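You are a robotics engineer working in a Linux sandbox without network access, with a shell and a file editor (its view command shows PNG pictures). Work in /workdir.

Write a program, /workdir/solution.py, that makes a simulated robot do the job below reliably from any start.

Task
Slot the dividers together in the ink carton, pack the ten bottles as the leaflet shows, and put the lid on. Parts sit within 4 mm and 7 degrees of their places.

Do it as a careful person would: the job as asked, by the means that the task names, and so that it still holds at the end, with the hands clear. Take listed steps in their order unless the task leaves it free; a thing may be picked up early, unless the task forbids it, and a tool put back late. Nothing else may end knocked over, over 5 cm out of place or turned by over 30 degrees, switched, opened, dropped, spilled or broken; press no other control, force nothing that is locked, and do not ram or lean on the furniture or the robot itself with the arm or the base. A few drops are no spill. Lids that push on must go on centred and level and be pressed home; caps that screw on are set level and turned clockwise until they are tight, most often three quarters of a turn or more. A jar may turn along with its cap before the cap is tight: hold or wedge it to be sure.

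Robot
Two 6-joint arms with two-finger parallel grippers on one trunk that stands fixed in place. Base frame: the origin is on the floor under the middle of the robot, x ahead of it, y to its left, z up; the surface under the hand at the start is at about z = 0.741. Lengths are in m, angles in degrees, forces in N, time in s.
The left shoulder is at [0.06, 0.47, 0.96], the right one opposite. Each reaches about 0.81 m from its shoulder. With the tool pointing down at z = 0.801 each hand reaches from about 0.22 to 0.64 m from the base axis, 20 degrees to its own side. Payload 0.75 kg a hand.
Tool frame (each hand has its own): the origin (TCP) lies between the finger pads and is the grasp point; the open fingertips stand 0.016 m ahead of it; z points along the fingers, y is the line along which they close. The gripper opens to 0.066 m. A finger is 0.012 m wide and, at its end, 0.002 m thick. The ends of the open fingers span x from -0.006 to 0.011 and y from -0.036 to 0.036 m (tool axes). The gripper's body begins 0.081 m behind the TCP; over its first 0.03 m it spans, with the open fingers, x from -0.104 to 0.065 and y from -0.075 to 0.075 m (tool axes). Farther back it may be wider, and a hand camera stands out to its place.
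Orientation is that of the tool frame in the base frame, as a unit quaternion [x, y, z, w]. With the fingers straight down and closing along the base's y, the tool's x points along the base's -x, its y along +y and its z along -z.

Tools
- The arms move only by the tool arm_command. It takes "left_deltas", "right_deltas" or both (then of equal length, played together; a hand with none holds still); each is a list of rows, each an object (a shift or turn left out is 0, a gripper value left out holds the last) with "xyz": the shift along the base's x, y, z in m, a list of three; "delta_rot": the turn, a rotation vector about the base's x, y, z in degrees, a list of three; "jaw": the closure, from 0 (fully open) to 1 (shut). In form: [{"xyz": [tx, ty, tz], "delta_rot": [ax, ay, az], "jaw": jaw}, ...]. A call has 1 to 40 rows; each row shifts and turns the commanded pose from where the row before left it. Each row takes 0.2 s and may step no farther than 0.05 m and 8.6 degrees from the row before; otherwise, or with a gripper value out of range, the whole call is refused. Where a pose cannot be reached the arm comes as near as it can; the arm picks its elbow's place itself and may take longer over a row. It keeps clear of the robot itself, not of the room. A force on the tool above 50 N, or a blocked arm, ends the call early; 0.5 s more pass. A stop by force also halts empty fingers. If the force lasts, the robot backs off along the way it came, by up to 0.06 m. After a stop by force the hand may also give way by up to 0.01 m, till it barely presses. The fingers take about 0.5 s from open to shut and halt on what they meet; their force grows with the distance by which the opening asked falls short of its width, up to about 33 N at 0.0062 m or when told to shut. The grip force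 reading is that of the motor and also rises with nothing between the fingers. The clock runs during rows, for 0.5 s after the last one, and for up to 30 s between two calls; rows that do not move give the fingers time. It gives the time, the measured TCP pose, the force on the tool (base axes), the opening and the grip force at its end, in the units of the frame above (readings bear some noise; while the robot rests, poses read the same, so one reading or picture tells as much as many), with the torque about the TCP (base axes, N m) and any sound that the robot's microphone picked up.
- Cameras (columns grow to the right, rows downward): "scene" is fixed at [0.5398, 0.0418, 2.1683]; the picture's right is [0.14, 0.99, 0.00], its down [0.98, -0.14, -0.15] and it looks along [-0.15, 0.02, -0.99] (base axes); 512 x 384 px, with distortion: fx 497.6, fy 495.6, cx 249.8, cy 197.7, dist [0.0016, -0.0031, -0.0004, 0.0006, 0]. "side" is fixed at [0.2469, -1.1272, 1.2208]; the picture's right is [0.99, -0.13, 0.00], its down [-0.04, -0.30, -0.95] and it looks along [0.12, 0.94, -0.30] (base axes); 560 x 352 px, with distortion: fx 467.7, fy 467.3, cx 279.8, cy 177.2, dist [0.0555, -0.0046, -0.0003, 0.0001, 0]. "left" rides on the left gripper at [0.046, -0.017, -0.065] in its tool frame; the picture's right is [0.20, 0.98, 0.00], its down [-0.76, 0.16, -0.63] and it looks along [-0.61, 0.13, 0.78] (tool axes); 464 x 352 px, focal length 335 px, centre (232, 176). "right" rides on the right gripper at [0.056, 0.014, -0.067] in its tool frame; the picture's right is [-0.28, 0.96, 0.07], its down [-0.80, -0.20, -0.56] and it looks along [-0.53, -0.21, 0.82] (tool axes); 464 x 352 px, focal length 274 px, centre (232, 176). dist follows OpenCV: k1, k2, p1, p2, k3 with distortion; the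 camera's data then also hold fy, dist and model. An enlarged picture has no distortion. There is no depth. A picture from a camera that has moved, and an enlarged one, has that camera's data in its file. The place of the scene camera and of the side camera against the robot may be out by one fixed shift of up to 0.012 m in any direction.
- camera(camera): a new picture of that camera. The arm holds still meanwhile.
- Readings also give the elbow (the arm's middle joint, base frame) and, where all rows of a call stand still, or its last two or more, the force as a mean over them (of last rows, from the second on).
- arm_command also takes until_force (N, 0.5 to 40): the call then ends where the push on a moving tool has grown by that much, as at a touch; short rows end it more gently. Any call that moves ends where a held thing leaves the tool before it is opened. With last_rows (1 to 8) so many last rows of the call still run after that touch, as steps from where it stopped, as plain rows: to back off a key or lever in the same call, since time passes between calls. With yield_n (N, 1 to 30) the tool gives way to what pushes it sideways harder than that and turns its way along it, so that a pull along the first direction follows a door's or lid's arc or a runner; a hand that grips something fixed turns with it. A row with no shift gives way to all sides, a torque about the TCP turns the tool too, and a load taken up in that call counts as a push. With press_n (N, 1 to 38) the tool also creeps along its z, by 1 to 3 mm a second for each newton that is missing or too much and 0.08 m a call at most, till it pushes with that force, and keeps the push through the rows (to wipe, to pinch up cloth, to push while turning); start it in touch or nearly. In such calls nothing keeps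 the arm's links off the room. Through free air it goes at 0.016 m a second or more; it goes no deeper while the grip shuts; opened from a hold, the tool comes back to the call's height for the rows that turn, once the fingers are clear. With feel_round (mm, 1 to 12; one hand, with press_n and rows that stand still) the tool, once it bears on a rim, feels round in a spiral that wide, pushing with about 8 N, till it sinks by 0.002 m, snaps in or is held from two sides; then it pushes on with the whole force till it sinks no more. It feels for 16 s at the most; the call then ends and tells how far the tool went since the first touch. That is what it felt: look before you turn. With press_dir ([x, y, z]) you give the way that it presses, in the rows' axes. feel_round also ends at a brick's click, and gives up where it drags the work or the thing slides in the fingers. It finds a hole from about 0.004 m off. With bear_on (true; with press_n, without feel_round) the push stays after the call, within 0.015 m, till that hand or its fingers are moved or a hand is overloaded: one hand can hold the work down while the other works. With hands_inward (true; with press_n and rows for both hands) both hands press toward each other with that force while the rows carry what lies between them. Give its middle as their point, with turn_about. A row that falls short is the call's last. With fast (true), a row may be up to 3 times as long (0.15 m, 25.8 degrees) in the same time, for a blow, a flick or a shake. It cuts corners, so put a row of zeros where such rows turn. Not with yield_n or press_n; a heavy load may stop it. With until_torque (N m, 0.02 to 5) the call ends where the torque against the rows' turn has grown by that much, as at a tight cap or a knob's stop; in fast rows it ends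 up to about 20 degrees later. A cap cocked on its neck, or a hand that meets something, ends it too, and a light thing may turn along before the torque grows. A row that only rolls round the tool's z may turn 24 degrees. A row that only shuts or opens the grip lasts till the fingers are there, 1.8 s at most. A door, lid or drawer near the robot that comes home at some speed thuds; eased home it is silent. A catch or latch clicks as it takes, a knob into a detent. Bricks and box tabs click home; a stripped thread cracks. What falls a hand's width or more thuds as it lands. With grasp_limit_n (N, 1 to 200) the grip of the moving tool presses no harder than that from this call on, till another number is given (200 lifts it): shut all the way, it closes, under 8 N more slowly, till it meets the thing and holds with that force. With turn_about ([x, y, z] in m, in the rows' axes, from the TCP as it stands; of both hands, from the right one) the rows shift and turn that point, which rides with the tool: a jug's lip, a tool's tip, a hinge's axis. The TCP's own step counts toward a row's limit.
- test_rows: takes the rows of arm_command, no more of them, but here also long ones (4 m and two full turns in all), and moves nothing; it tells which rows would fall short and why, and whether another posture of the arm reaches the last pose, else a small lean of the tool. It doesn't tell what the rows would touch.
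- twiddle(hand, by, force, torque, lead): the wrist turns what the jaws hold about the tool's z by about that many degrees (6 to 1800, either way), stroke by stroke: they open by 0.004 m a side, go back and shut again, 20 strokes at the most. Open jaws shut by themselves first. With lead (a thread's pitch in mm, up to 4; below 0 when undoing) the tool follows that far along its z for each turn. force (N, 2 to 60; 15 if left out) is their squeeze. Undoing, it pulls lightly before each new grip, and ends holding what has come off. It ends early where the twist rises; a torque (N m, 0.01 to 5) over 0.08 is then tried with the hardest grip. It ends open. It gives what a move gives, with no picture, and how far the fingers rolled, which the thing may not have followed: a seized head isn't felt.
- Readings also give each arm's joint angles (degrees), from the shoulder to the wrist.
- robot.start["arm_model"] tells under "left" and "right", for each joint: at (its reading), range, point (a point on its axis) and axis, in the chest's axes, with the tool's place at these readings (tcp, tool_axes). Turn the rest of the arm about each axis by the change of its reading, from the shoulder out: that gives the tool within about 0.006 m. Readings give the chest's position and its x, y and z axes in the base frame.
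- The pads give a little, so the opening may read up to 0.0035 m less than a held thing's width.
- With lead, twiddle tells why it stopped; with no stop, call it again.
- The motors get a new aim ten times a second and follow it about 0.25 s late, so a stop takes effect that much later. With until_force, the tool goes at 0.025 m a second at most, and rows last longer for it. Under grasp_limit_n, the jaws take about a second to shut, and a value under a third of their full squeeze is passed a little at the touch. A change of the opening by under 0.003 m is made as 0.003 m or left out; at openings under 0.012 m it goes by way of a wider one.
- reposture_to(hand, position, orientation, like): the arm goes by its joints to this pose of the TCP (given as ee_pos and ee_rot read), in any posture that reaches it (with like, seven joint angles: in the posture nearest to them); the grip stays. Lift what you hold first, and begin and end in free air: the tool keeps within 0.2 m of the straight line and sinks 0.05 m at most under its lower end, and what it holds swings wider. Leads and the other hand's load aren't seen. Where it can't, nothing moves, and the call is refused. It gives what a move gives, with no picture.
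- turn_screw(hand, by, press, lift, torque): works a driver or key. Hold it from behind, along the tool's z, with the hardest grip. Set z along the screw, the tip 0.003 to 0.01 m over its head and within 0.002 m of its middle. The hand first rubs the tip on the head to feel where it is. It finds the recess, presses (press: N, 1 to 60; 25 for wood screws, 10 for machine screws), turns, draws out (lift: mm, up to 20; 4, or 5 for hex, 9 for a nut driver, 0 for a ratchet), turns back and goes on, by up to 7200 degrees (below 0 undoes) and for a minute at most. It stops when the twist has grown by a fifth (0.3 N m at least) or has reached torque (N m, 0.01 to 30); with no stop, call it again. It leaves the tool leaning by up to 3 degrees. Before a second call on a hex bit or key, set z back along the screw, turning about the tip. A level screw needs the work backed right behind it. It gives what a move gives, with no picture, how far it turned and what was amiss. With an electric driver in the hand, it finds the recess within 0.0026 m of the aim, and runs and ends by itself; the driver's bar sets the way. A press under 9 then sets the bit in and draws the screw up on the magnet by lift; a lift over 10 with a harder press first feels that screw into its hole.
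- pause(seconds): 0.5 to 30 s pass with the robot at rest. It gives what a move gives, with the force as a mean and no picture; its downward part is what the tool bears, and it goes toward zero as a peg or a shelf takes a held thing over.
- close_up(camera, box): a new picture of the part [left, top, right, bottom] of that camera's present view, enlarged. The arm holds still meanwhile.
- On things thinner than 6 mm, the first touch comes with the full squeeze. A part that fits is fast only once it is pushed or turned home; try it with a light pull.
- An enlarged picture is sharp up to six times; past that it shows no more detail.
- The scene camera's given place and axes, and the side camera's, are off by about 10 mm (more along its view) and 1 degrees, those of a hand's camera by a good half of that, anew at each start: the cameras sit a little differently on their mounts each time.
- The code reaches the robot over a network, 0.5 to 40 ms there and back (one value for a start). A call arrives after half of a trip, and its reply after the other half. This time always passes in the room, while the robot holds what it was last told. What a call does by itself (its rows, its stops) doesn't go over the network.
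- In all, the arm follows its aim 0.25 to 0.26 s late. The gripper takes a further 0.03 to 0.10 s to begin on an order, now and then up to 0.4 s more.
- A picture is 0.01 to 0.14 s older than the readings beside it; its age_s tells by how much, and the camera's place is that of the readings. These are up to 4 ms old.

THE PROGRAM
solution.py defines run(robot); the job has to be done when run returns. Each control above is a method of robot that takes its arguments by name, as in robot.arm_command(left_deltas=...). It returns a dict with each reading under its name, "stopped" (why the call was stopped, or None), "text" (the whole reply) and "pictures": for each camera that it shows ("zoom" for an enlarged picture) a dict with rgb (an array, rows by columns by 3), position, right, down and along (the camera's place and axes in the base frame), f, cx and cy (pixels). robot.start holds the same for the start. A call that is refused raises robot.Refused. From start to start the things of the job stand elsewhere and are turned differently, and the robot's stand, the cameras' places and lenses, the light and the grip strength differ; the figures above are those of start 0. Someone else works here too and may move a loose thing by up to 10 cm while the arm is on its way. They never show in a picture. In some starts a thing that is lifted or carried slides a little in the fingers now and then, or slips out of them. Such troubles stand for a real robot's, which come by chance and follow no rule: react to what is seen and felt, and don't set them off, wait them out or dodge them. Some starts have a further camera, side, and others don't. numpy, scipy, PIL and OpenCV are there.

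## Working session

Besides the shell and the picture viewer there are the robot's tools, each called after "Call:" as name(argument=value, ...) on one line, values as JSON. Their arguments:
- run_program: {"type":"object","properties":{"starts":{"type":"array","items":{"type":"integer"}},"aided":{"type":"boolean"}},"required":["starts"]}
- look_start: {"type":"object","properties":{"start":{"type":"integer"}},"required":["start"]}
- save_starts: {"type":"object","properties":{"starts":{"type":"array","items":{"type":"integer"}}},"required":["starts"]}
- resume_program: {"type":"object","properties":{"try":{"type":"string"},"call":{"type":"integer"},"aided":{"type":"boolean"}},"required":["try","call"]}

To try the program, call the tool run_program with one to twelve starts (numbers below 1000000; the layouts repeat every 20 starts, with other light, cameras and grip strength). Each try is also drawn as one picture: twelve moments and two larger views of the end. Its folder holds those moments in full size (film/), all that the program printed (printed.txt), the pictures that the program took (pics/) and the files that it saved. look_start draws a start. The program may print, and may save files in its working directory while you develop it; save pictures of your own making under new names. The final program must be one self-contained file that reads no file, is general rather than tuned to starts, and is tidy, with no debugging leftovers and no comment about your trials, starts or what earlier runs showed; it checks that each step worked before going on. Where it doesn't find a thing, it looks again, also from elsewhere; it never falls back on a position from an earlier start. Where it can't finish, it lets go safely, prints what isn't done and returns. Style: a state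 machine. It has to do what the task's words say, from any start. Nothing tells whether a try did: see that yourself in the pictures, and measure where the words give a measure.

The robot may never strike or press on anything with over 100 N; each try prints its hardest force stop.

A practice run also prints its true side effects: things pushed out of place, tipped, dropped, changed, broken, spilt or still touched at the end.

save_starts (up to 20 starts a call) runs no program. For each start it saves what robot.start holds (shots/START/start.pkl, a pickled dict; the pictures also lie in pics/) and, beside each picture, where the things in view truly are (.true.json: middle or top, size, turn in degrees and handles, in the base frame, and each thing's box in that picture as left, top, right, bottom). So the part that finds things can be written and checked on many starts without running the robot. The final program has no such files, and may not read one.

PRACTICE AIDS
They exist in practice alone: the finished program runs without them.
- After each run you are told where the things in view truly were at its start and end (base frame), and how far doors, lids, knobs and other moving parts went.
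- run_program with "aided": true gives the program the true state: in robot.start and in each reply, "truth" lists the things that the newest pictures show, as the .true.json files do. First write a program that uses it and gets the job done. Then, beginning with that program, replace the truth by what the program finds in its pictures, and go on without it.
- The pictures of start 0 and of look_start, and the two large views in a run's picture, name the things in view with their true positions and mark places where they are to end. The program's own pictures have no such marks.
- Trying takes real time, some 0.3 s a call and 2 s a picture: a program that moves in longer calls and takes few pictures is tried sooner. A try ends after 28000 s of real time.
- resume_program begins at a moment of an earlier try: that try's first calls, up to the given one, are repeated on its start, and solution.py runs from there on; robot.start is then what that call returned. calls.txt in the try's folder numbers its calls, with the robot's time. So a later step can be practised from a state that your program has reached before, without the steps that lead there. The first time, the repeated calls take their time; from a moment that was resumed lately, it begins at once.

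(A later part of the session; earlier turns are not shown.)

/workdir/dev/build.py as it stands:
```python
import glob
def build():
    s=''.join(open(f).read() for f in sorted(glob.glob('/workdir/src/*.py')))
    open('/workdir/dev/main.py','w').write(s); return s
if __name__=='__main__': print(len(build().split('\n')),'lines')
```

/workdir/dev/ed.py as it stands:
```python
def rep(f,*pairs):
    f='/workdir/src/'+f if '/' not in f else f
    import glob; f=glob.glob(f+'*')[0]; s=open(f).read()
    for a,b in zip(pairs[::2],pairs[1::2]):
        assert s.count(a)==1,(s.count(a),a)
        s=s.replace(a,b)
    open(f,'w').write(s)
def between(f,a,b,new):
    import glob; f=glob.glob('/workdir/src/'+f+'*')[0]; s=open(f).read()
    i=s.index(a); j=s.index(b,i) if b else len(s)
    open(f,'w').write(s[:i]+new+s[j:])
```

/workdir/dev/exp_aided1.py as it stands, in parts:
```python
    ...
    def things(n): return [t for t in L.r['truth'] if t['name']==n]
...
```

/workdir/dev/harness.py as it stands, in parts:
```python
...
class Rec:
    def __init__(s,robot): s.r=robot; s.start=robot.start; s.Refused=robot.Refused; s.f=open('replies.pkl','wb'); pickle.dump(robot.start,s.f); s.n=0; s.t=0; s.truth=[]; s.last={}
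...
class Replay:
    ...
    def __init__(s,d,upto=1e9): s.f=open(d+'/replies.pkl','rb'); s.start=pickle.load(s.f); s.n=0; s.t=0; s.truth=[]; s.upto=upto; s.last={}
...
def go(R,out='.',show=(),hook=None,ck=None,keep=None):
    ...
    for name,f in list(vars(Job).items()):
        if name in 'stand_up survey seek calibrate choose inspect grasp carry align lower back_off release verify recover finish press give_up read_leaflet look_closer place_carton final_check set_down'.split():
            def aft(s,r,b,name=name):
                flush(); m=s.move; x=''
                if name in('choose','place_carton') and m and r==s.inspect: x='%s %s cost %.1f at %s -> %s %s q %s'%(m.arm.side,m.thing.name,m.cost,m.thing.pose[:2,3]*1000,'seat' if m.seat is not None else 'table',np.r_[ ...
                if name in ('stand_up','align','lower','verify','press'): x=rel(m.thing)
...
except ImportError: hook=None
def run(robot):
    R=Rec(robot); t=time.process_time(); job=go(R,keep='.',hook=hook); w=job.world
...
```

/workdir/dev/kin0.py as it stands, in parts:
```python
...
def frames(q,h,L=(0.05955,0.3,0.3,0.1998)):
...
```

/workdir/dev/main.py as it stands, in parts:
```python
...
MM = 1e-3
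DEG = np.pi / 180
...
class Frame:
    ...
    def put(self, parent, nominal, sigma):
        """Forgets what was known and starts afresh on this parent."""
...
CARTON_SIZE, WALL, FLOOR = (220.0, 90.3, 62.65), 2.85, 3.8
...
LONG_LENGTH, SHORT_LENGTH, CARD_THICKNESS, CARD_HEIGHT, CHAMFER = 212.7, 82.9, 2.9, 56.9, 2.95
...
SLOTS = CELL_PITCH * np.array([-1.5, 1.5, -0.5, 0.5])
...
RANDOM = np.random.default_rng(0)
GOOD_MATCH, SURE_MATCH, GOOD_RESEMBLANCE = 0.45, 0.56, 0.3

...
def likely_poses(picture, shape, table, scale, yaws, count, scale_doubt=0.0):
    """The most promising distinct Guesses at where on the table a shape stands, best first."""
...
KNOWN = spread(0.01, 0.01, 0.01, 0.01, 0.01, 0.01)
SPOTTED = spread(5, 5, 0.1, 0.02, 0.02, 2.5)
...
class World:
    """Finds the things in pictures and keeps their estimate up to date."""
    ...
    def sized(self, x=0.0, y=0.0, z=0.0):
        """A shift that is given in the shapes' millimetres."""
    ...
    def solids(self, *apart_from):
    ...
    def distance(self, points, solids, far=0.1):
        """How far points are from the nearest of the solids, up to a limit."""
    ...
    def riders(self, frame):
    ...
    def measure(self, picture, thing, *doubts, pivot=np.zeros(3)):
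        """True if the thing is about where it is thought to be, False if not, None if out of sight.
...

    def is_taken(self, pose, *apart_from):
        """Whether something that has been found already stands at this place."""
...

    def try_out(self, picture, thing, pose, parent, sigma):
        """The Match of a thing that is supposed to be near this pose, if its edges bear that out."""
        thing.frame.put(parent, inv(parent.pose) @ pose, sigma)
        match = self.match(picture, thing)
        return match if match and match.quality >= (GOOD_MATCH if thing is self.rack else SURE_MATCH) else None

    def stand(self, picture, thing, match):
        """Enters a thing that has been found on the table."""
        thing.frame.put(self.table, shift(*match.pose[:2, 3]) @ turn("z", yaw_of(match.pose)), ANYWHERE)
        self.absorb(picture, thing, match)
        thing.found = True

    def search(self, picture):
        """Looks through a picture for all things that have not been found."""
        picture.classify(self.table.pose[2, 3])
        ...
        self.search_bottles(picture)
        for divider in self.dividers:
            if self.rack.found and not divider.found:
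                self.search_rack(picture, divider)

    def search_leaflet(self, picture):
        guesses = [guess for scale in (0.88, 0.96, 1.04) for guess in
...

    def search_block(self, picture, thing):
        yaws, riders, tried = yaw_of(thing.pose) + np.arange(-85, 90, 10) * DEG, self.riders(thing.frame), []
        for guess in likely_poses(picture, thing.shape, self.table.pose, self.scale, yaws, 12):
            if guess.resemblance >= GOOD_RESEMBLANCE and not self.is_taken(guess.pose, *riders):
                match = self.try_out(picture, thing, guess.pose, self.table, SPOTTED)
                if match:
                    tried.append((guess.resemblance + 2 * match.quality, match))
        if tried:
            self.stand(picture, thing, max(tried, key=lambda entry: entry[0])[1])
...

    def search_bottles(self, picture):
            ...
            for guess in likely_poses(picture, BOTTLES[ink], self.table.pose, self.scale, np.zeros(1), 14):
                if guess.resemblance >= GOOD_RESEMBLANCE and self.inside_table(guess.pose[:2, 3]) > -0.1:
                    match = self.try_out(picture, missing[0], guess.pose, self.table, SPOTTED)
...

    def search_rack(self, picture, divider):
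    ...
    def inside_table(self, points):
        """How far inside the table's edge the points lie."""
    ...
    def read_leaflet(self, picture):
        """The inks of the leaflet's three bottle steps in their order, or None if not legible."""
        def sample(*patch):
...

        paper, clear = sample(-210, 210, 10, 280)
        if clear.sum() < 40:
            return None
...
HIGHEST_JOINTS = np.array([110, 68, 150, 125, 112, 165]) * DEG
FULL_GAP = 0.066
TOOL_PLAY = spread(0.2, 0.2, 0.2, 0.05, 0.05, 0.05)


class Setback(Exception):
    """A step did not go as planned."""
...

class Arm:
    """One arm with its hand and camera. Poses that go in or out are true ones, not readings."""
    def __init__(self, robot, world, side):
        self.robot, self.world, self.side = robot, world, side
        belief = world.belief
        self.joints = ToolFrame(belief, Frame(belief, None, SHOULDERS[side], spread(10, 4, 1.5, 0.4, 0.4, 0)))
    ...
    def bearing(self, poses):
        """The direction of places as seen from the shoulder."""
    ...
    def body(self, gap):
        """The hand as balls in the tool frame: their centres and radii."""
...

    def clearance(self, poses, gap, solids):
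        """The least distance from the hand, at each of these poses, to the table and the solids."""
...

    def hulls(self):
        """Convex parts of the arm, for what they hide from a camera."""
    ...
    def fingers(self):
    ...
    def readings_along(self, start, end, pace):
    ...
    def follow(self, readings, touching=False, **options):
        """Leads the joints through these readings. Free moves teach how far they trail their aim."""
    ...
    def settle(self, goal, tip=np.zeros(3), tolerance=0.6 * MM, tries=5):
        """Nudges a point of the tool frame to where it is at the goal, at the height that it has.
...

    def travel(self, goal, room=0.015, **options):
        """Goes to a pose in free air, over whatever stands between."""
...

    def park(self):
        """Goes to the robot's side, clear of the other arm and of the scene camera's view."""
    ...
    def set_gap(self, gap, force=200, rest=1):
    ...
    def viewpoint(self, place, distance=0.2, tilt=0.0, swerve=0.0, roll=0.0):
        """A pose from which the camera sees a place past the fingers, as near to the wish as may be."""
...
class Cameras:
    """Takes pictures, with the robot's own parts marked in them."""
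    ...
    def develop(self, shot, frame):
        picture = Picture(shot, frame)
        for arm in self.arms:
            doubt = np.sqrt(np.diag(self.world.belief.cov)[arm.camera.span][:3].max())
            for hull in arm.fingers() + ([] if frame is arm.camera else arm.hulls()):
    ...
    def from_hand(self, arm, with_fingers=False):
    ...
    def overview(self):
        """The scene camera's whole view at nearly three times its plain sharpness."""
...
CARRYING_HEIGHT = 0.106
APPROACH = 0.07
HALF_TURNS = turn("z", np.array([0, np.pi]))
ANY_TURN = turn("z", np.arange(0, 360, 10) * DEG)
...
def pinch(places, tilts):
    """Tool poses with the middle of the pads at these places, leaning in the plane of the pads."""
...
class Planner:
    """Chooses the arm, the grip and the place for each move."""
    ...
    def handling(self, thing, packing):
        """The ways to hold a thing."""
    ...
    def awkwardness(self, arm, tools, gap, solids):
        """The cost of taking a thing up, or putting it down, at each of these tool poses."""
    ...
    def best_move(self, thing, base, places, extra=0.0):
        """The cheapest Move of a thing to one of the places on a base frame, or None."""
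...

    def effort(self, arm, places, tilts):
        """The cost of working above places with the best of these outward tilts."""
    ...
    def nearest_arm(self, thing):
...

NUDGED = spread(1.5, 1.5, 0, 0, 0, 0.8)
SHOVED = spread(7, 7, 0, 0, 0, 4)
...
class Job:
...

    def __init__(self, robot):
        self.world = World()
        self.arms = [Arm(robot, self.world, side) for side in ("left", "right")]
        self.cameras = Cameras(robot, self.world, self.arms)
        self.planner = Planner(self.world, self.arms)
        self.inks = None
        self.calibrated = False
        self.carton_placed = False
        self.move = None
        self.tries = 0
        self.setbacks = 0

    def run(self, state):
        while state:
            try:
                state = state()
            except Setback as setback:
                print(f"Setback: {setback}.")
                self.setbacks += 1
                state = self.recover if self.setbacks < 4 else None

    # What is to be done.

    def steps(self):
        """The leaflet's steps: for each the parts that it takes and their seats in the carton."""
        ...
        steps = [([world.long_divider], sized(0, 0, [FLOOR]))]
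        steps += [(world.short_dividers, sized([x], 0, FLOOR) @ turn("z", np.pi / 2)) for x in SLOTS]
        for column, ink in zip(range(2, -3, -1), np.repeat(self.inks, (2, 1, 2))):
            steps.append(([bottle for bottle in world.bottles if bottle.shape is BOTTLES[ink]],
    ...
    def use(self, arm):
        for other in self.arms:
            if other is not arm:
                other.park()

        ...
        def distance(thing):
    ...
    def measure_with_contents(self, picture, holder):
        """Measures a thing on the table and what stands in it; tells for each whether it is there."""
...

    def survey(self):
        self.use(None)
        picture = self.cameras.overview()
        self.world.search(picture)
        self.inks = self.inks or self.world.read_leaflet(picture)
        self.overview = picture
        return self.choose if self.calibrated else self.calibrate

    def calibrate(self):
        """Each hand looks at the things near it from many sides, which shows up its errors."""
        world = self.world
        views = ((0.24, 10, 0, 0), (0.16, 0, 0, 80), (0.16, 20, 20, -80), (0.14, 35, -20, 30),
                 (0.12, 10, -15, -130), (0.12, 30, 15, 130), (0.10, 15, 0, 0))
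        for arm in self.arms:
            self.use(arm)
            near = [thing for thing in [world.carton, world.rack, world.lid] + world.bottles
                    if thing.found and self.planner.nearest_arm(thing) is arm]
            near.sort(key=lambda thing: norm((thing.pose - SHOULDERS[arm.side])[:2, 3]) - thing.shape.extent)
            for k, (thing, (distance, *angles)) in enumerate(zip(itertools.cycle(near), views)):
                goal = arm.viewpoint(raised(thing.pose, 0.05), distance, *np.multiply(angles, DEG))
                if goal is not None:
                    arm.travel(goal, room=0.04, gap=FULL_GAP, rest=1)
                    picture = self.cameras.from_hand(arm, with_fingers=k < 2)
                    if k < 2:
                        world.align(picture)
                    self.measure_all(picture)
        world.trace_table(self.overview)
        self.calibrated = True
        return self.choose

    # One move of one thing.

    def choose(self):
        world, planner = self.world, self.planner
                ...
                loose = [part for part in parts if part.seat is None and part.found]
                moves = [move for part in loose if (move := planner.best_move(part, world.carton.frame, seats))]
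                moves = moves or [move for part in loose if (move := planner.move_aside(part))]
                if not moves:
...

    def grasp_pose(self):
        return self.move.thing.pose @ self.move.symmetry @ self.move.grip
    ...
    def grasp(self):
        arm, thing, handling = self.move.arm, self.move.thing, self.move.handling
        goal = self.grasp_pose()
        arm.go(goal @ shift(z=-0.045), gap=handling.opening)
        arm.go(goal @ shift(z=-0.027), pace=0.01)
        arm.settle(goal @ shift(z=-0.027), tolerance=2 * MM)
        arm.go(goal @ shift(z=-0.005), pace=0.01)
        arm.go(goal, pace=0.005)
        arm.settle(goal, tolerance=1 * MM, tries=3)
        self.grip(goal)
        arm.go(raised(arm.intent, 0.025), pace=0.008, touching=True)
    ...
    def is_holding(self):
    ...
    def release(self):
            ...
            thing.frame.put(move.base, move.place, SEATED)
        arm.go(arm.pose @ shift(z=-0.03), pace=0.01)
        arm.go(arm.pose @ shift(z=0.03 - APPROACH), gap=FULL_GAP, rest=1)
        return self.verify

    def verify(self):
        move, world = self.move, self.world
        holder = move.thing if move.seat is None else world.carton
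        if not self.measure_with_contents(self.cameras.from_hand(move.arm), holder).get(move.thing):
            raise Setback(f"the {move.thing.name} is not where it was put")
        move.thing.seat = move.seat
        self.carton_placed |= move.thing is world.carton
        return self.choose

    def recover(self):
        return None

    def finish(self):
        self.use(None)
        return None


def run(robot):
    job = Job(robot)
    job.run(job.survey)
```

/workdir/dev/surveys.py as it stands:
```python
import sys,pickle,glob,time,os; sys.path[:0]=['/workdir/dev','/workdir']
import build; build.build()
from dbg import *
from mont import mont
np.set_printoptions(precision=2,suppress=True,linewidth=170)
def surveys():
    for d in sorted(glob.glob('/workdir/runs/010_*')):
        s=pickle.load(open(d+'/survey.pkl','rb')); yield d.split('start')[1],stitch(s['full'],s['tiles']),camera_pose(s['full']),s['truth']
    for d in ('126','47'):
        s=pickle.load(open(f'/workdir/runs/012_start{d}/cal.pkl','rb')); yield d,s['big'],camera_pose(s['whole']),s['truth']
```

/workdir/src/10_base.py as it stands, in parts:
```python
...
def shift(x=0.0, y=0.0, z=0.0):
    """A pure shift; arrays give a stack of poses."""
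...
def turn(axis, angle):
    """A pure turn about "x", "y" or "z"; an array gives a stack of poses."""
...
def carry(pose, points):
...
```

View /workdir/v/m.png

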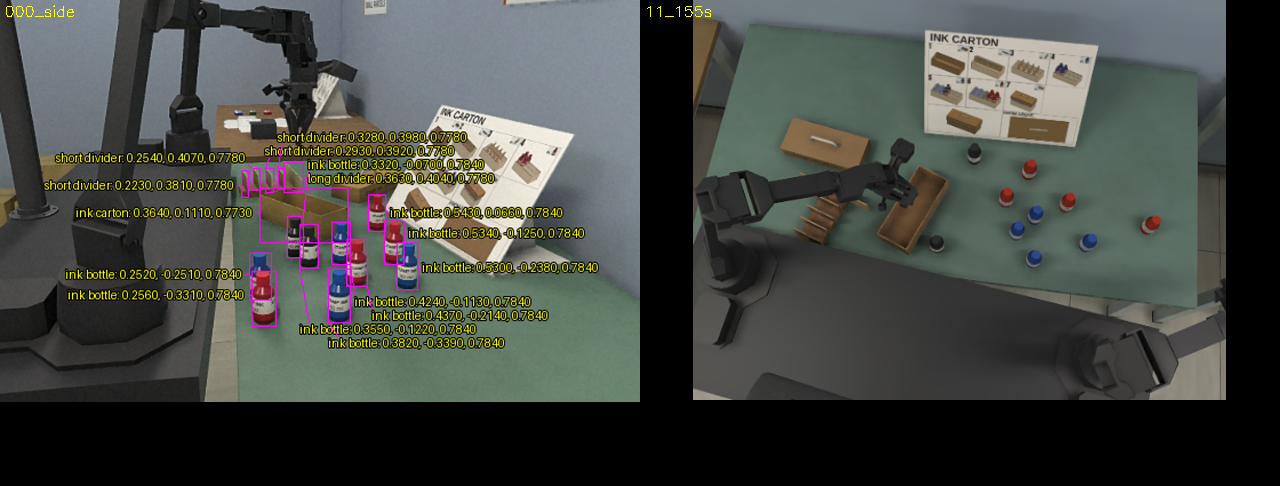

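```bash
cd /workdir/dev && export OMP_NUM_THREADS=1 && python3 - <<'E'
from ed import *
# world
between('40','    def try_out(self','    def stand(self','''    def try_out(self, picture, thing, pose, parent, sigma):
        """The Match of a thing that is supposed to be near this pose, if its edges bear that out."""
        thing.frame.put(parent, inv(parent.pose) @ pose, sigma)
        match = self.match(picture, thing)
        return match if match and match.quality >= (HALF_HIDDEN_MATCH if thing is self.rack else SURE_MATCH) else None

    def lose(self, thing):
        """Forgets a thing, so that it is looked for anew. What is packed stays with the carton."""
        thing.found, thing.seat = False, None
        if thing is self.rack:
            for divider in self.riders(thing.frame):
                self.lose(divider)

''')
between('40','        for divider in self.dividers:\n            if self.rack.found','    def search_leaflet','''        missing = [divider for divider in self.dividers if not divider.found]
        if self.rack.found and missing:
            for divider in missing:
                self.search_rack(picture, divider)
            if len(missing) > 1 and not self.riders(self.rack.frame):
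                self.lose(self.rack)

''')
rep('40','''        yaws, riders, tried = yaw_of(thing.pose) + np.arange(-85, 90, 10) * DEG, self.riders(thing.frame), []
        for guess in likely_poses(picture, thing.shape, self.table.pose, self.scale, yaws, 12):
            if guess.resemblance >= GOOD_RESEMBLANCE and not self.is_taken(guess.pose, *riders):
                match = self.try_out(picture, thing, guess.pose, self.table, SPOTTED)
                if match:
                    tried.append((guess.resemblance + 2 * match.quality, match))
''','''        yaws, riders, tried = yaw_of(thing.pose) + np.arange(-85, 90, 10) * DEG, self.riders(thing.frame), []
        for guess in likely_poses(picture, thing.shape, self.table.pose, self.scale, yaws, 12):
            if self.is_plausible(guess) and not self.is_taken(guess.pose, *riders):
                match = self.try_out(picture, thing, guess.pose, self.table, SPOTTED)
                if match:
                    tried.append((guess.resemblance + 2 * match.quality, match))
''',"if guess.resemblance >= GOOD_RESEMBLANCE and self.inside_table(guess.pose[:2, 3]) > -0.1:","if self.is_plausible(guess) and not self.is_taken(guess.pose):",
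"    def is_taken(self",'''    def is_plausible(self, guess):
        return guess.resemblance >= GOOD_RESEMBLANCE and self.inside_table(guess.pose[:2, 3]) > -0.08

    def is_taken(self''')
rep('30',"GOOD_MATCH, SURE_MATCH, GOOD_RESEMBLANCE = 0.45, 0.56, 0.3","HALF_HIDDEN_MATCH, GOOD_MATCH, SURE_MATCH = 0.36, 0.45, 0.56\nGOOD_RESEMBLANCE = 0.3")
# arm
rep('50',"""        self.robot, self.world, self.side = robot, world, side
        belief""","""        self.robot, self.world, self.side, self.partner = robot, world, side, None
        belief""","FULL_GAP = 0.066\n","FULL_GAP = 0.066\nPLATFORM_FRONT, PLATFORM_TOP = 0.165, 0.84\n")
between('50','    def clearance(self','    def hulls(self','''    def balls(self, reading):
        """The hand and the forearm at these joint readings, as balls in the base frame."""
        frames, (centres, radii) = self.joints.frames_at(reading), self.body(0)
        forearm = np.linspace(frames[2][:3, 3], frames[3][:3, 3], 8)
        return np.vstack([carry(frames[-1], centres[radii > 0]), forearm]), np.r_[radii[radii > 0], np.full(8, 0.04)]

    def clearance(self, poses, gap, solids):
        """The least distance from the hand, at each of these poses, to the table, the robot and the solids."""
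        centres, radii = self.body(gap)
        points = carry(poses, centres)
        distances = [points[..., 2] - self.world.table.pose[2, 3], self.world.distance(points, solids),
                     np.maximum(points[..., 0] - PLATFORM_FRONT, points[..., 2] - PLATFORM_TOP)]
        apart = gap_between((points[..., radii > 0, :], radii[radii > 0]),
                            self.partner.balls(self.partner.joints.reading))
        return np.minimum(np.min(np.min(distances, axis=0) - radii, axis=-1), apart)

''')
rep('50','class Arm:','''def gap_between(balls, others):
    distances = norm(balls[0][..., None, :] - others[0], axis=-1)
    return np.min(distances - balls[1][:, None] - others[1], axis=(-2, -1))


class Arm:''','''    def park(self):''','''    def rise(self):
        """Goes straight up until the hand and its load are above the things."""
        height = self.world.table.pose[2, 3] + 0.17 - self.pose[2, 3]
        if height > 0:
            self.wish = self.joints.reading
            readings = self.readings_along(self.pose, raised(self.pose, height), 0.01)
            self.follow(np.vstack([self.wish, readings[np.isfinite(readings).all(axis=1)]]), touching=True)

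    def park(self):''')
# planner
rep('60','''    def effort(self''','''    def steadying(self, move):
        """The cost, and the grip on the long divider, for the other hand to keep it up during a move."""
        helper, divider = move.arm.partner, self.world.long_divider
        along, tilts, flips = grid((-85, -75, -45, 45, 75, 85), np.arange(-50, 51, 10) * DEG, (0, np.pi))
        grips = pinch(self.world.sized(along, 0, CARD_HEIGHT - 6) @ turn("z", flips), tilts)
        tools = divider.pose @ grips
        costs = self.awkwardness(helper, tools, 0.028, self.world.solids(divider)) + (tilts / (50 * DEG)) ** 2
        end = move.base.pose @ move.place @ move.grip
        worker = [move.arm.balls(move.arm.joints.reading_for(pose)) for pose in
                  [end @ shift(z=-APPROACH), *raised(end, np.linspace(0, CARRYING_HEIGHT, 4))]]
        for k in np.flatnonzero(np.isfinite(costs)):
            apart = min(gap_between(helper.balls(helper.joints.reading_for(tools[k])), balls) for balls in worker)
            costs[k] += 6 * ramp(apart, 0.06, 0.015) ** 2 if apart > 0.015 else np.inf
        return costs.min(), grips[costs.argmin()]

    def effort(self''',
'''        for arm in self.arms:
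            share =''','''        helper = self.nearest_arm(world.rack).partner
        cost += 12 * np.sin(yaw_of(places) - helper.bearing(places)) ** 4
        for arm in self.arms:
            share =''')
# job
between('70','    def __init__(self, robot):','    # What is to be done','''    def __init__(self, robot):
        self.robot, self.world = robot, World()
        left, right = self.arms = [Arm(robot, self.world, side) for side in ("left", "right")]
        left.partner, right.partner = right, left
        self.cameras = Cameras(robot, self.world, self.arms)
        self.planner = Planner(self.world, self.arms)
        self.inks = self.left_end = self.overview = None
        self.calibrated = self.carton_placed = False
        self.move = self.helper = None
        self.tries = self.setbacks = 0

    def run(self, state):
        while state:
            try:
                state = state()
            except (Setback, self.robot.Refused) as setback:
                print(f"Setback: {setback}.")
                self.setbacks += 1
                state = (self.report if state == self.give_up
                         else self.recover if self.setbacks <= MOST_SETBACKS else self.give_up)

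''')
rep('70',"NUDGED = spread","MOST_SETBACKS = 3\n\nNUDGED = spread","            if other is not arm:\n","            if other not in (arm, self.helper):\n")
between('70','    def survey(self','    def calibrate(self','''    def survey(self):
        """Checks from above that the things on the table are still there, and looks for the others."""
        world = self.world
        self.use(None)
        self.overview = picture = self.cameras.overview()
        for thing in world.riders(world.table):
            if thing is not world.leaflet and world.measure(picture, thing, NUDGED) is False:
                world.lose(thing)
        world.search(picture)
        self.inks = self.inks or world.read_leaflet(picture)
        return self.seek if self.calibrated else self.calibrate

    def seek(self):
        """Looks with the hands' cameras for whatever the scene camera has not shown."""
        world = self.world
        for x, y in SEEKING_PLACES:
            if self.inks and all(thing.found for thing in world.things if thing is not world.rack):
                break
            place = world.table.pose @ shift(x, y, 0.03)
            arm = self.arms[y < 0]
            goal = arm.viewpoint(place, 0.25, (20 + 100 * (x - 0.4)) * DEG)
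            if goal is not None:
                self.use(arm)
                arm.travel(goal, room=0.04, rest=1)
                picture = self.cameras.from_hand(arm)
                world.search(picture)
                self.inks = self.inks or world.read_leaflet(picture)
        missing = {thing.name for thing in world.things if not thing.found} - {"rack"}
        if missing or not self.inks:
            raise Setback(f"not found: {', '.join(sorted(missing)) or 'the order of the inks'}")
        return self.carry if self.is_holding() else self.choose

''')
rep('70',"MOST_SETBACKS = 3\n","MOST_SETBACKS = 3\nSEEKING_PLACES = [(x, side * y) for side in (1, -1)\n                  for x, y in ((0.5, 0.5), (0.3, 0.35), (0.3, 0.1), (0.55, 0.15), (0.75, 0.2))]\n",
"""        self.calibrated = True
        return self.choose""","""        self.calibrated = True
        return self.seek""",
"""                moves = [move for part in loose if (move := planner.best_move(part, world.carton.frame, seats))]
""","""                if parts is world.short_dividers and len(loose) == len(parts):
                    return self.choose_first_short
                moves = [move for part in loose if (move := planner.best_move(part, world.carton.frame, seats))]
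""","""        steps += [(world.short_dividers, sized([x], 0, FLOOR) @ turn("z", np.pi / 2)) for x in SLOTS]
""","""        for slots in (SLOTS[:2], SLOTS[2:]):
            steps.append((world.short_dividers, sized(slots, 0, FLOOR) @ turn("z", np.pi / 2)))
""","""    def grasp_pose(self):""",'''    def choose_first_short(self):
        """Until a short divider crosses it, the slightest jolt topples the long one; so both hands work."""
        world, planner, plans = self.world, self.planner, []
        parts, seats = self.steps()[1]
        for part, seat in itertools.product(parts, seats):
            move = planner.best_move(part, world.carton.frame, seat[None])
            if move:
                cost, grip = planner.steadying(move)
                plans.append((move.cost + cost, move, grip))
        if not plans:
            raise Setback("no short divider is within reach")
        cost, self.move, self.steadying_grip = min(plans, key=lambda plan: plan[0])
        return self.steady if np.isfinite(cost) else self.inspect

    def steady(self):
        """The other hand sets its fingers close on both sides of the long divider."""
        world, helper = self.world, self.move.arm.partner
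        self.use(helper)
        helper.travel(world.long_divider.pose @ self.steadying_grip @ shift(z=-APPROACH), gap=FULL_GAP, rest=1)
        if not self.measure_with_contents(self.cameras.from_hand(helper), world.carton).get(world.long_divider):
            raise Setback("the long divider is not where it was")
        self.helper = helper
        helper.reach(world.long_divider.pose @ self.steadying_grip, 0.028)
        helper.set_gap(0.007)
        return self.inspect

    def dismiss_helper(self):
        helper, self.helper = self.helper, None
        if helper:
            helper.set_gap(0.024)
            helper.withdraw()

    def grasp_pose(self):''',
"""        arm.go(goal @ shift(z=-0.045), gap=handling.opening)
        arm.go(goal @ shift(z=-0.027), pace=0.01)
        arm.settle(goal @ shift(z=-0.027), tolerance=2 * MM)
        arm.go(goal @ shift(z=-0.005), pace=0.01)
        arm.go(goal, pace=0.005)
        arm.settle(goal, tolerance=1 * MM, tries=3)
""","""        arm.reach(goal, self.move.handling.opening)
""","""        arm, thing, handling = self.move.arm, self.move.thing, self.move.handling
        goal = self.grasp_pose()
""","""        arm, goal = self.move.arm, self.grasp_pose()
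""","""        arm.go(arm.pose @ shift(z=-0.03), pace=0.01)
        arm.go(arm.pose @ shift(z=0.03 - APPROACH), gap=FULL_GAP, rest=1)
""","""        arm.withdraw()
""","self.move = self.helper = None","self.move = self.helper = self.steadying_grip = None")
between('70','    def verify(self','def run(robot)','''    def verify(self):
        move, world = self.move, self.world
        holder = move.thing if move.seat is None else world.carton
        seen = self.measure_with_contents(self.cameras.from_hand(move.arm), holder)
        if not seen.get(move.thing):
            raise Setback(f"the {move.thing.name} is not where it was put")
        if self.helper and seen[world.long_divider] is False:
            raise Setback("the long divider no longer stands")
        move.thing.seat = move.seat
        self.carton_placed |= move.thing is world.carton
        self.setbacks *= move.seat is None
        self.dismiss_helper()
        return self.choose

    # After a setback, and at the end.

    def recover(self):
        """Gets the working hand clear, so that everything can be looked at again."""
        move = self.move
        if move:
            if move.thing.frame.parent is move.arm.tool and not self.is_holding():
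                self.world.lose(move.thing)
                move.thing.frame.put(self.world.table, inv(self.world.table.pose) @ move.thing.pose, KNOWN)
                move.arm.set_gap(move.handling.opening)
            move.arm.rise()
        if not self.is_holding():
            self.dismiss_helper()
        return self.survey

    def give_up(self):
        return self.report

    def finish(self):
        self.use(None)
        return self.report

    def report(self):
        world = self.world
        left = [part.name for part in world.dividers + world.bottles + [world.lid] if part.seat is None]
        print(f"Not done, not in place: {', '.join(left)}." if left else "The carton is packed and its lid is on.")


''')
rep('50','''    def travel(self''','''    def reach(self, goal, gap):
        """Goes the last part of the way to a grasp, along the fingers."""
        self.go(goal @ shift(z=-0.045), gap=gap)
        self.go(goal @ shift(z=-0.027), pace=0.01)
        self.settle(goal @ shift(z=-0.027), tolerance=2 * MM)
        self.go(goal @ shift(z=-0.005), pace=0.01)
        self.go(goal, pace=0.005)
        self.settle(goal, tolerance=1 * MM, tries=3)

    def withdraw(self):
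        self.wish = self.joints.reading
        self.go(self.pose @ shift(z=-0.03), pace=0.01)
        self.go(self.pose @ shift(z=0.03 - APPROACH), gap=FULL_GAP, rest=1)

    def travel(self''',"FULL_GAP = 0.066\n","FULL_GAP, APPROACH = 0.066, 0.07\n")
rep('60',"APPROACH = 0.07\n","")
rep('40','''        paper, clear = sample(-210, 210, 10, 280)
        if clear.sum() < 40:''','''        paper, clear = sample(-210, 210, 10, 280)
        if not self.leaflet.found or clear.sum() < 40:''')
rep('/workdir/dev/harness.py',"stand_up survey seek","steady choose_first_short stand_up survey seek","if name in('choose','place_carton') and m and r==s.inspect","if name.startswith('choose') and m and r in(s.inspect,s.steady)")
E
python3 build.py; python3 t_detect.py; ls ../shots | head -30; ls ../shots/0 ../shots/0/pics
```

```text
1816 lines
100 4.6s [] err 1.8 ['red', 'black', 'blue'] minq ((0.7, 0.95), 'rack') minr (0.66, 'carton') false (0.63, 0.57, 'LID')
101 3.9s [] err 0.8 ['red', 'black', 'blue'] minq ((0.67, 0.85), 'rack') minr (0.78, 'black bottle') false (0.6, 0.43, 'LID')
102 4.2s [] err 3.6 ['red', 'black', 'blue'] minq ((0.62, 0.98), 'rack') minr (0.83, 'lid') false (0.52, 0.7, 'LID')
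103 4.6s ['bottle'] err 4.1 ['blue', 'black', 'red'] minq ((0.63, 0.98), 'rack') minr (0.72, 'black bottle') false (0.65, 0.59, 'CARTON')
105 5.7s [] err 3.1 ['blue', 'black', 'red'] minq ((0.44, 0.99), 'rack') minr (0.74, 'carton') false (0.56, 0.7, 'LID')
108 4.6s [] err 3.3 ['blue', 'black', 'red'] minq ((0.65, 1.0), 'rack') minr (0.76, 'black bottle') false (0.48, 0.7, 'LID')
109 4.4s [] err 1.9 ['red', 'black', 'blue'] minq ((0.69, 1.0), 'rack') minr (0.95, 'black bottle') false (0.68, 0.36, 'LID')
111 4.3s [] err 0.9 ['blue', 'black', 'red'] minq ((0.68, 0.99), 'rack') minr (0.82, 'lid') false (0.63, 0.59, 'CARTON')
114 3.6s [] err 2.9 ['red', 'black', 'blue'] minq ((0.79, 0.0), 'short divider') minr (0.82, 'black bottle') false (0.57, 0.59, 'CARTON')
116 5.0s [] err 1.0 ['red', 'black', 'blue'] minq ((0.66, 0.95), 'rack') minr (0.78, 'black bottle') false (0.51, 0.58, 'LID')
117 4.5s [] err 12.6 ['red', 'black', 'blue'] minq ((0.67, 0.97), 'rack') minr (0.76, 'black bottle') false (0.58, 0.53, 'LID')
119 4.2s [] err 1.7 ['blue', 'black', 'red'] minq ((0.59, 0.85), 'rack') minr (0.72, 'black bottle') false (0.53, 0.41, 'LID')
126 4.2s [] err 1.2 ['blue', 'black', 'red'] minq ((0.68, 0.0), 'long divider') minr (0.69, 'blue bottle') false (0.62, 0.33, 'LID')
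47 5.1s [] err 5.0 ['red', 'black', 'blue'] minq ((0.69, 0.84), 'rack') minr (0.7, 'blue bottle') false (0.51, 0.66, 'LID')
0
1
10
11
12
13
14
15
16
17
18
19
2
3
4
5
6
7
8
9
../shots/0:
pics
start.pkl

../shots/0/pics:
000_left.json
000_left.png
000_left.true.json
000_right.json
000_right.png
000_right.true.json
000_scene.json
000_scene.png
000_scene.true.json
000_side.json
000_side.png
000_side.true.json
```

```bash
cd /workdir && cat > dev/sum.py <<'E'
import glob,sys,re,collections
for d in sorted(sum([glob.glob('/workdir/runs/'+a+'*') for a in sys.argv[1:]],[])):
    L=open(d+'/log.txt').read().split('\n'); print('==',d.split('/')[-1],[l for l in L if l[:1].isdigit()][-1][:40]); out=[]; cur=None
    for l in L:
        m=re.match(r'(\d+) t\d+ CHOOSE\w*>(inspect|steady) (\w)\w+ (\w+).* cost (\S+) .*-> (\w+)',l)
        if m and not (out and out[-1].startswith(m[1]+':')): out.append('%s:%s.%s%s'%(m[1],m[3],m[4][:4],'~' if m[6]=='table' else ''))
        elif out:
            if 'BACK_OFF' in l: out[-1]+='b'.upper()
            if 'STAND_UP>stand' in l: out[-1]+='S'
            if 'Setback' in l: out[-1]+='!'
    print(' '.join(out)); F=collections.defaultdict(list)
    for l in L:
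        if 'FAIL' in l: F[' '.join(l.split(' q')[0].split()[2:])].append(int(l.split()[1]))
    print('  fails',{k:v[:6]+([len(v)*-1] if len(v)>6 else []) for k,v in F.items()})
E
```

```text
(no output)
```

Call:
run_program(starts=[113,102,103], aided=true)

```text
start 113: the program ran to its end; ended at 523 s after 352 calls; force stops 0; side effects: none; picture: runs/020_start113/film.png
truly, at the start (base frame, m): ink carton middle [0.392, 0.036, 0.78], turned -97.0 degrees; long divider middle [0.337, 0.302, 0.785], turned 78.0 degrees; short divider middle [0.197, 0.332, 0.785], turned 78.0 degrees; short divider middle [0.232, 0.325, 0.785], turned 78.0 degrees; short divider middle [0.267, 0.317, 0.785], turned 78.0 degrees; short divider middle [0.302, 0.31, 0.785], turned 78.0 degrees; ink bottle middle [0.351, -0.208, 0.791], turned 98.0 degrees; ink bottle middle [0.366, -0.4, 0.791], turned -11.0 degrees; ink bottle middle [0.54, -0.043, 0.791], turned -41.0 degrees; ink bottle middle [0.436, -0.159, 0.791], turned 4.0 degrees; ink bottle middle [0.463, -0.324, 0.791], turned 136.0 degrees; ink bottle middle [0.287, -0.267, 0.791], turned -45.0 degrees; ink bottle middle [0.407, -0.246, 0.791], turned -79.0 degrees; ink bottle middle [0.264, -0.008, 0.791], turned 32.0 degrees; ink bottle middle [0.455, -0.556, 0.791], turned 171.0 degrees; ink bottle middle [0.532, -0.204, 0.791], turned -142.0 degrees
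truly, at the end (base frame, m): ink carton middle [0.302, 0.038, 0.78], turned -105.0 degrees; long divider middle [0.302, 0.038, 0.781], turned 75.0 degrees; short divider middle [0.205, 0.33, 0.785], turned 78.0 degrees; short divider middle [0.319, 0.102, 0.781], turned -16.0 degrees; short divider middle [0.308, 0.059, 0.781], turned 164.0 degrees; short divider middle [0.285, -0.026, 0.781], turned 165.0 degrees; ink bottle middle [0.351, -0.208, 0.791], turned 98.0 degrees; ink bottle middle [0.366, -0.4, 0.791], turned -11.0 degrees; ink bottle middle [0.54, -0.043, 0.791], turned -41.0 degrees; ink bottle middle [0.436, -0.159, 0.791], turned 4.0 degrees; ink bottle middle [0.463, -0.324, 0.791], turned 136.0 degrees; ink bottle middle [0.287, -0.267, 0.791], turned -45.0 degrees; ink bottle middle [0.407, -0.246, 0.791], turned -79.0 degrees; ink bottle middle [0.262, -0.151, 0.791], turned 22.0 degrees; ink bottle middle [0.455, -0.556, 0.791], turned 171.0 degrees; ink bottle middle [0.532, -0.204, 0.791], turned -142.0 degrees
65 Setback: not found: long divider, short divider.
97 Setback: not found: long divider, short divider.
129 Setback: not found: long divider, short divider.
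347 Setback: the left arm stopped: left hand out of reach, approached as far as the arm can.
348 Setback: the left arm stopped: left hand out of reach, approached as far as the arm can.
349 Setback: the left arm stopped: left hand out of reach, approached as far as the arm can.
350 Setback: the left arm stopped: left hand out of reach, approached as far as the arm can.
350 Not done, not in place: short divider, black bottle, black bottle, red bottle, blue bottle, blue bottle, red bottle, red bottle, blue bottle, red bottle, blue bottle, lid.
packed 4 cpu 31

start 102: the program ran to its end; ended at 647 s after 461 calls; force stops 0; side effects: none; picture: runs/020_start102/film.png
truly, at the start (base frame, m): ink carton middle [0.409, 0.069, 0.774], turned -111.0 degrees; long divider middle [0.37, 0.396, 0.779], turned 113.0 degrees; short divider middle [0.238, 0.34, 0.779], turned 112.0 degrees; short divider middle [0.271, 0.354, 0.779], turned 113.0 degrees; short divider middle [0.304, 0.368, 0.779], turned 113.0 degrees; short divider middle [0.337, 0.382, 0.779], turned 113.0 degrees; ink bottle middle [0.412, -0.17, 0.785], turned -10.0 degrees; ink bottle middle [0.475, -0.305, 0.785], turned -176.0 degrees; ink bottle middle [0.267, -0.402, 0.785], turned 58.0 degrees; ink bottle middle [0.252, -0.115, 0.785], turned -37.0 degrees; ink bottle middle [0.249, 0.149, 0.785], turned 111.0 degrees; ink bottle middle [0.349, -0.146, 0.785], turned 51.0 degrees; ink bottle middle [0.494, -0.051, 0.785], turned 115.0 degrees; ink bottle middle [0.3, 0.047, 0.785], turned 96.0 degrees; ink bottle middle [0.291, -0.258, 0.785], turned 119.0 degrees; ink bottle middle [0.221, 0.032, 0.785], turned -168.0 degrees
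truly, at the end (base frame, m): ink carton middle [0.318, 0.031, 0.774], turned -120.0 degrees; long divider middle [0.318, 0.032, 0.775], turned 60.0 degrees; short divider middle [0.307, 0.013, 0.775], turned -30.0 degrees; short divider middle [0.329, 0.051, 0.775], turned -32.0 degrees; short divider middle [0.352, 0.089, 0.775], turned -30.0 degrees; short divider middle [0.285, -0.025, 0.775], turned 149.0 degrees; ink bottle middle [0.362, 0.06, 0.789], turned 140.0 degrees; ink bottle middle [0.321, 0.083, 0.789], turned -132.0 degrees; ink bottle middle [0.3, 0.044, 0.789], turned -110.0 degrees; ink bottle middle [0.252, -0.115, 0.785], turned -37.0 degrees; ink bottle middle [0.249, 0.149, 0.785], turned 111.0 degrees; ink bottle middle [0.344, 0.12, 0.789], turned 131.0 degrees; ink bottle middle [0.38, 0.099, 0.789], turned 176.0 degrees; ink bottle middle [0.291, 0.196, 0.761], turned 134.0 degrees; ink bottle middle [0.291, -0.258, 0.785], turned 119.0 degrees; ink bottle middle [0.221, 0.032, 0.785], turned -168.0 degrees
362 Setback: the left arm stopped: stopped in row 4 (left hand): the held thing left the tool; the commanded pose is now the measured one.
395 Setback: not found: black bottle.
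427 Setback: not found: black bottle.
459 Setback: not found: black bottle.
459 Not done, not in place: black bottle, blue bottle, blue bottle, blue bottle, blue bottle, lid.
packed 10 cpu 39

start 103: the program ran to its end; ended at 679 s after 521 calls; force stops 0; side effects: none; picture: runs/020_start103/film.png
truly, at the start (base frame, m): ink carton middle [0.377, -0.018, 0.764], turned -6.0 degrees; long divider middle [0.379, 0.218, 0.769], turned 83.0 degrees; short divider middle [0.241, 0.236, 0.769], turned 83.0 degrees; short divider middle [0.276, 0.231, 0.769], turned -96.0 degrees; short divider middle [0.31, 0.227, 0.769], turned 83.0 degrees; short divider middle [0.345, 0.222, 0.769], turned 83.0 degrees; ink bottle middle [0.259, -0.138, 0.775], turned -127.0 degrees; ink bottle middle [0.375, -0.141, 0.775], turned 167.0 degrees; ink bottle middle [0.362, -0.435, 0.775], turned 126.0 degrees; ink bottle middle [0.281, 0.083, 0.775], turned -115.0 degrees; ink bottle middle [0.405, -0.251, 0.775], turned 135.0 degrees; ink bottle middle [0.528, -0.253, 0.775], turned 90.0 degrees; ink bottle middle [0.311, -0.424, 0.775], turned -48.0 degrees; ink bottle middle [0.249, -0.311, 0.775], turned 18.0 degrees; ink bottle middle [0.325, -0.187, 0.775], turned -143.0 degrees; ink bottle middle [0.461, -0.105, 0.775], turned -97.0 degrees
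truly, at the end (base frame, m): ink carton middle [0.335, 0.003, 0.764], turned 27.0 degrees; long divider middle [0.335, 0.004, 0.765], turned -153.0 degrees; short divider middle [0.278, -0.026, 0.765], turned 118.0 degrees; short divider middle [0.354, 0.013, 0.765], turned -64.0 degrees; short divider middle [0.316, -0.006, 0.765], turned 119.0 degrees; short divider middle [0.392, 0.033, 0.765], turned 118.0 degrees; ink bottle middle [0.42, 0.023, 0.779], turned -79.0 degrees; ink bottle middle [0.402, 0.061, 0.779], turned 115.0 degrees; ink bottle middle [0.346, -0.015, 0.779], turned -166.0 degrees; ink bottle middle [0.269, -0.057, 0.779], turned -117.0 degrees; ink bottle middle [0.308, -0.032, 0.779], turned -178.0 degrees; ink bottle middle [0.384, 0.006, 0.779], turned 58.0 degrees; ink bottle middle [0.364, 0.042, 0.779], turned -80.0 degrees; ink bottle middle [0.326, 0.024, 0.779], turned 26.0 degrees; ink bottle middle [0.249, -0.016, 0.779], turned -128.0 degrees; ink bottle middle [0.288, 0.004, 0.779], turned -78.0 degrees
519 The carton is packed and its lid is on.
packed 16 cpu 36
```

```bash
cd /workdir; python3 dev/sum.py 020
```

```text
== 020_start102 459 t647 GIVE_UP>report 
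43:l.blac~ 64:l.cart~ 84:l.long 111:l.shor 136:l.shor 164:l.shor 188:l.shor 214:l.red 238:l.red 265:r.red 297:r.red 325:r.blac 352:l.blac~!!!!
  fails {}
== 020_start103 519 t679 FINISH>report 
42:l.cart~ 63:l.longS 106:l.shor 131:l.shor 156:l.shor 182:l.shor 207:l.blue 231:l.blue 258:r.blue 289:r.blue 317:r.blac 343:r.blac 371:r.red 405:r.red 437:r.red 468:r.red 492:l.lid
  fails {}
== 020_start113 350 t522 GIVE_UP>report 
140:r.blac~ 160:r.cart~ 180:l.longSS 223:l.shor 267:l.shor~ 289:l.shor 316:l.shor 342:l.shor!!!!
  fails {}
```

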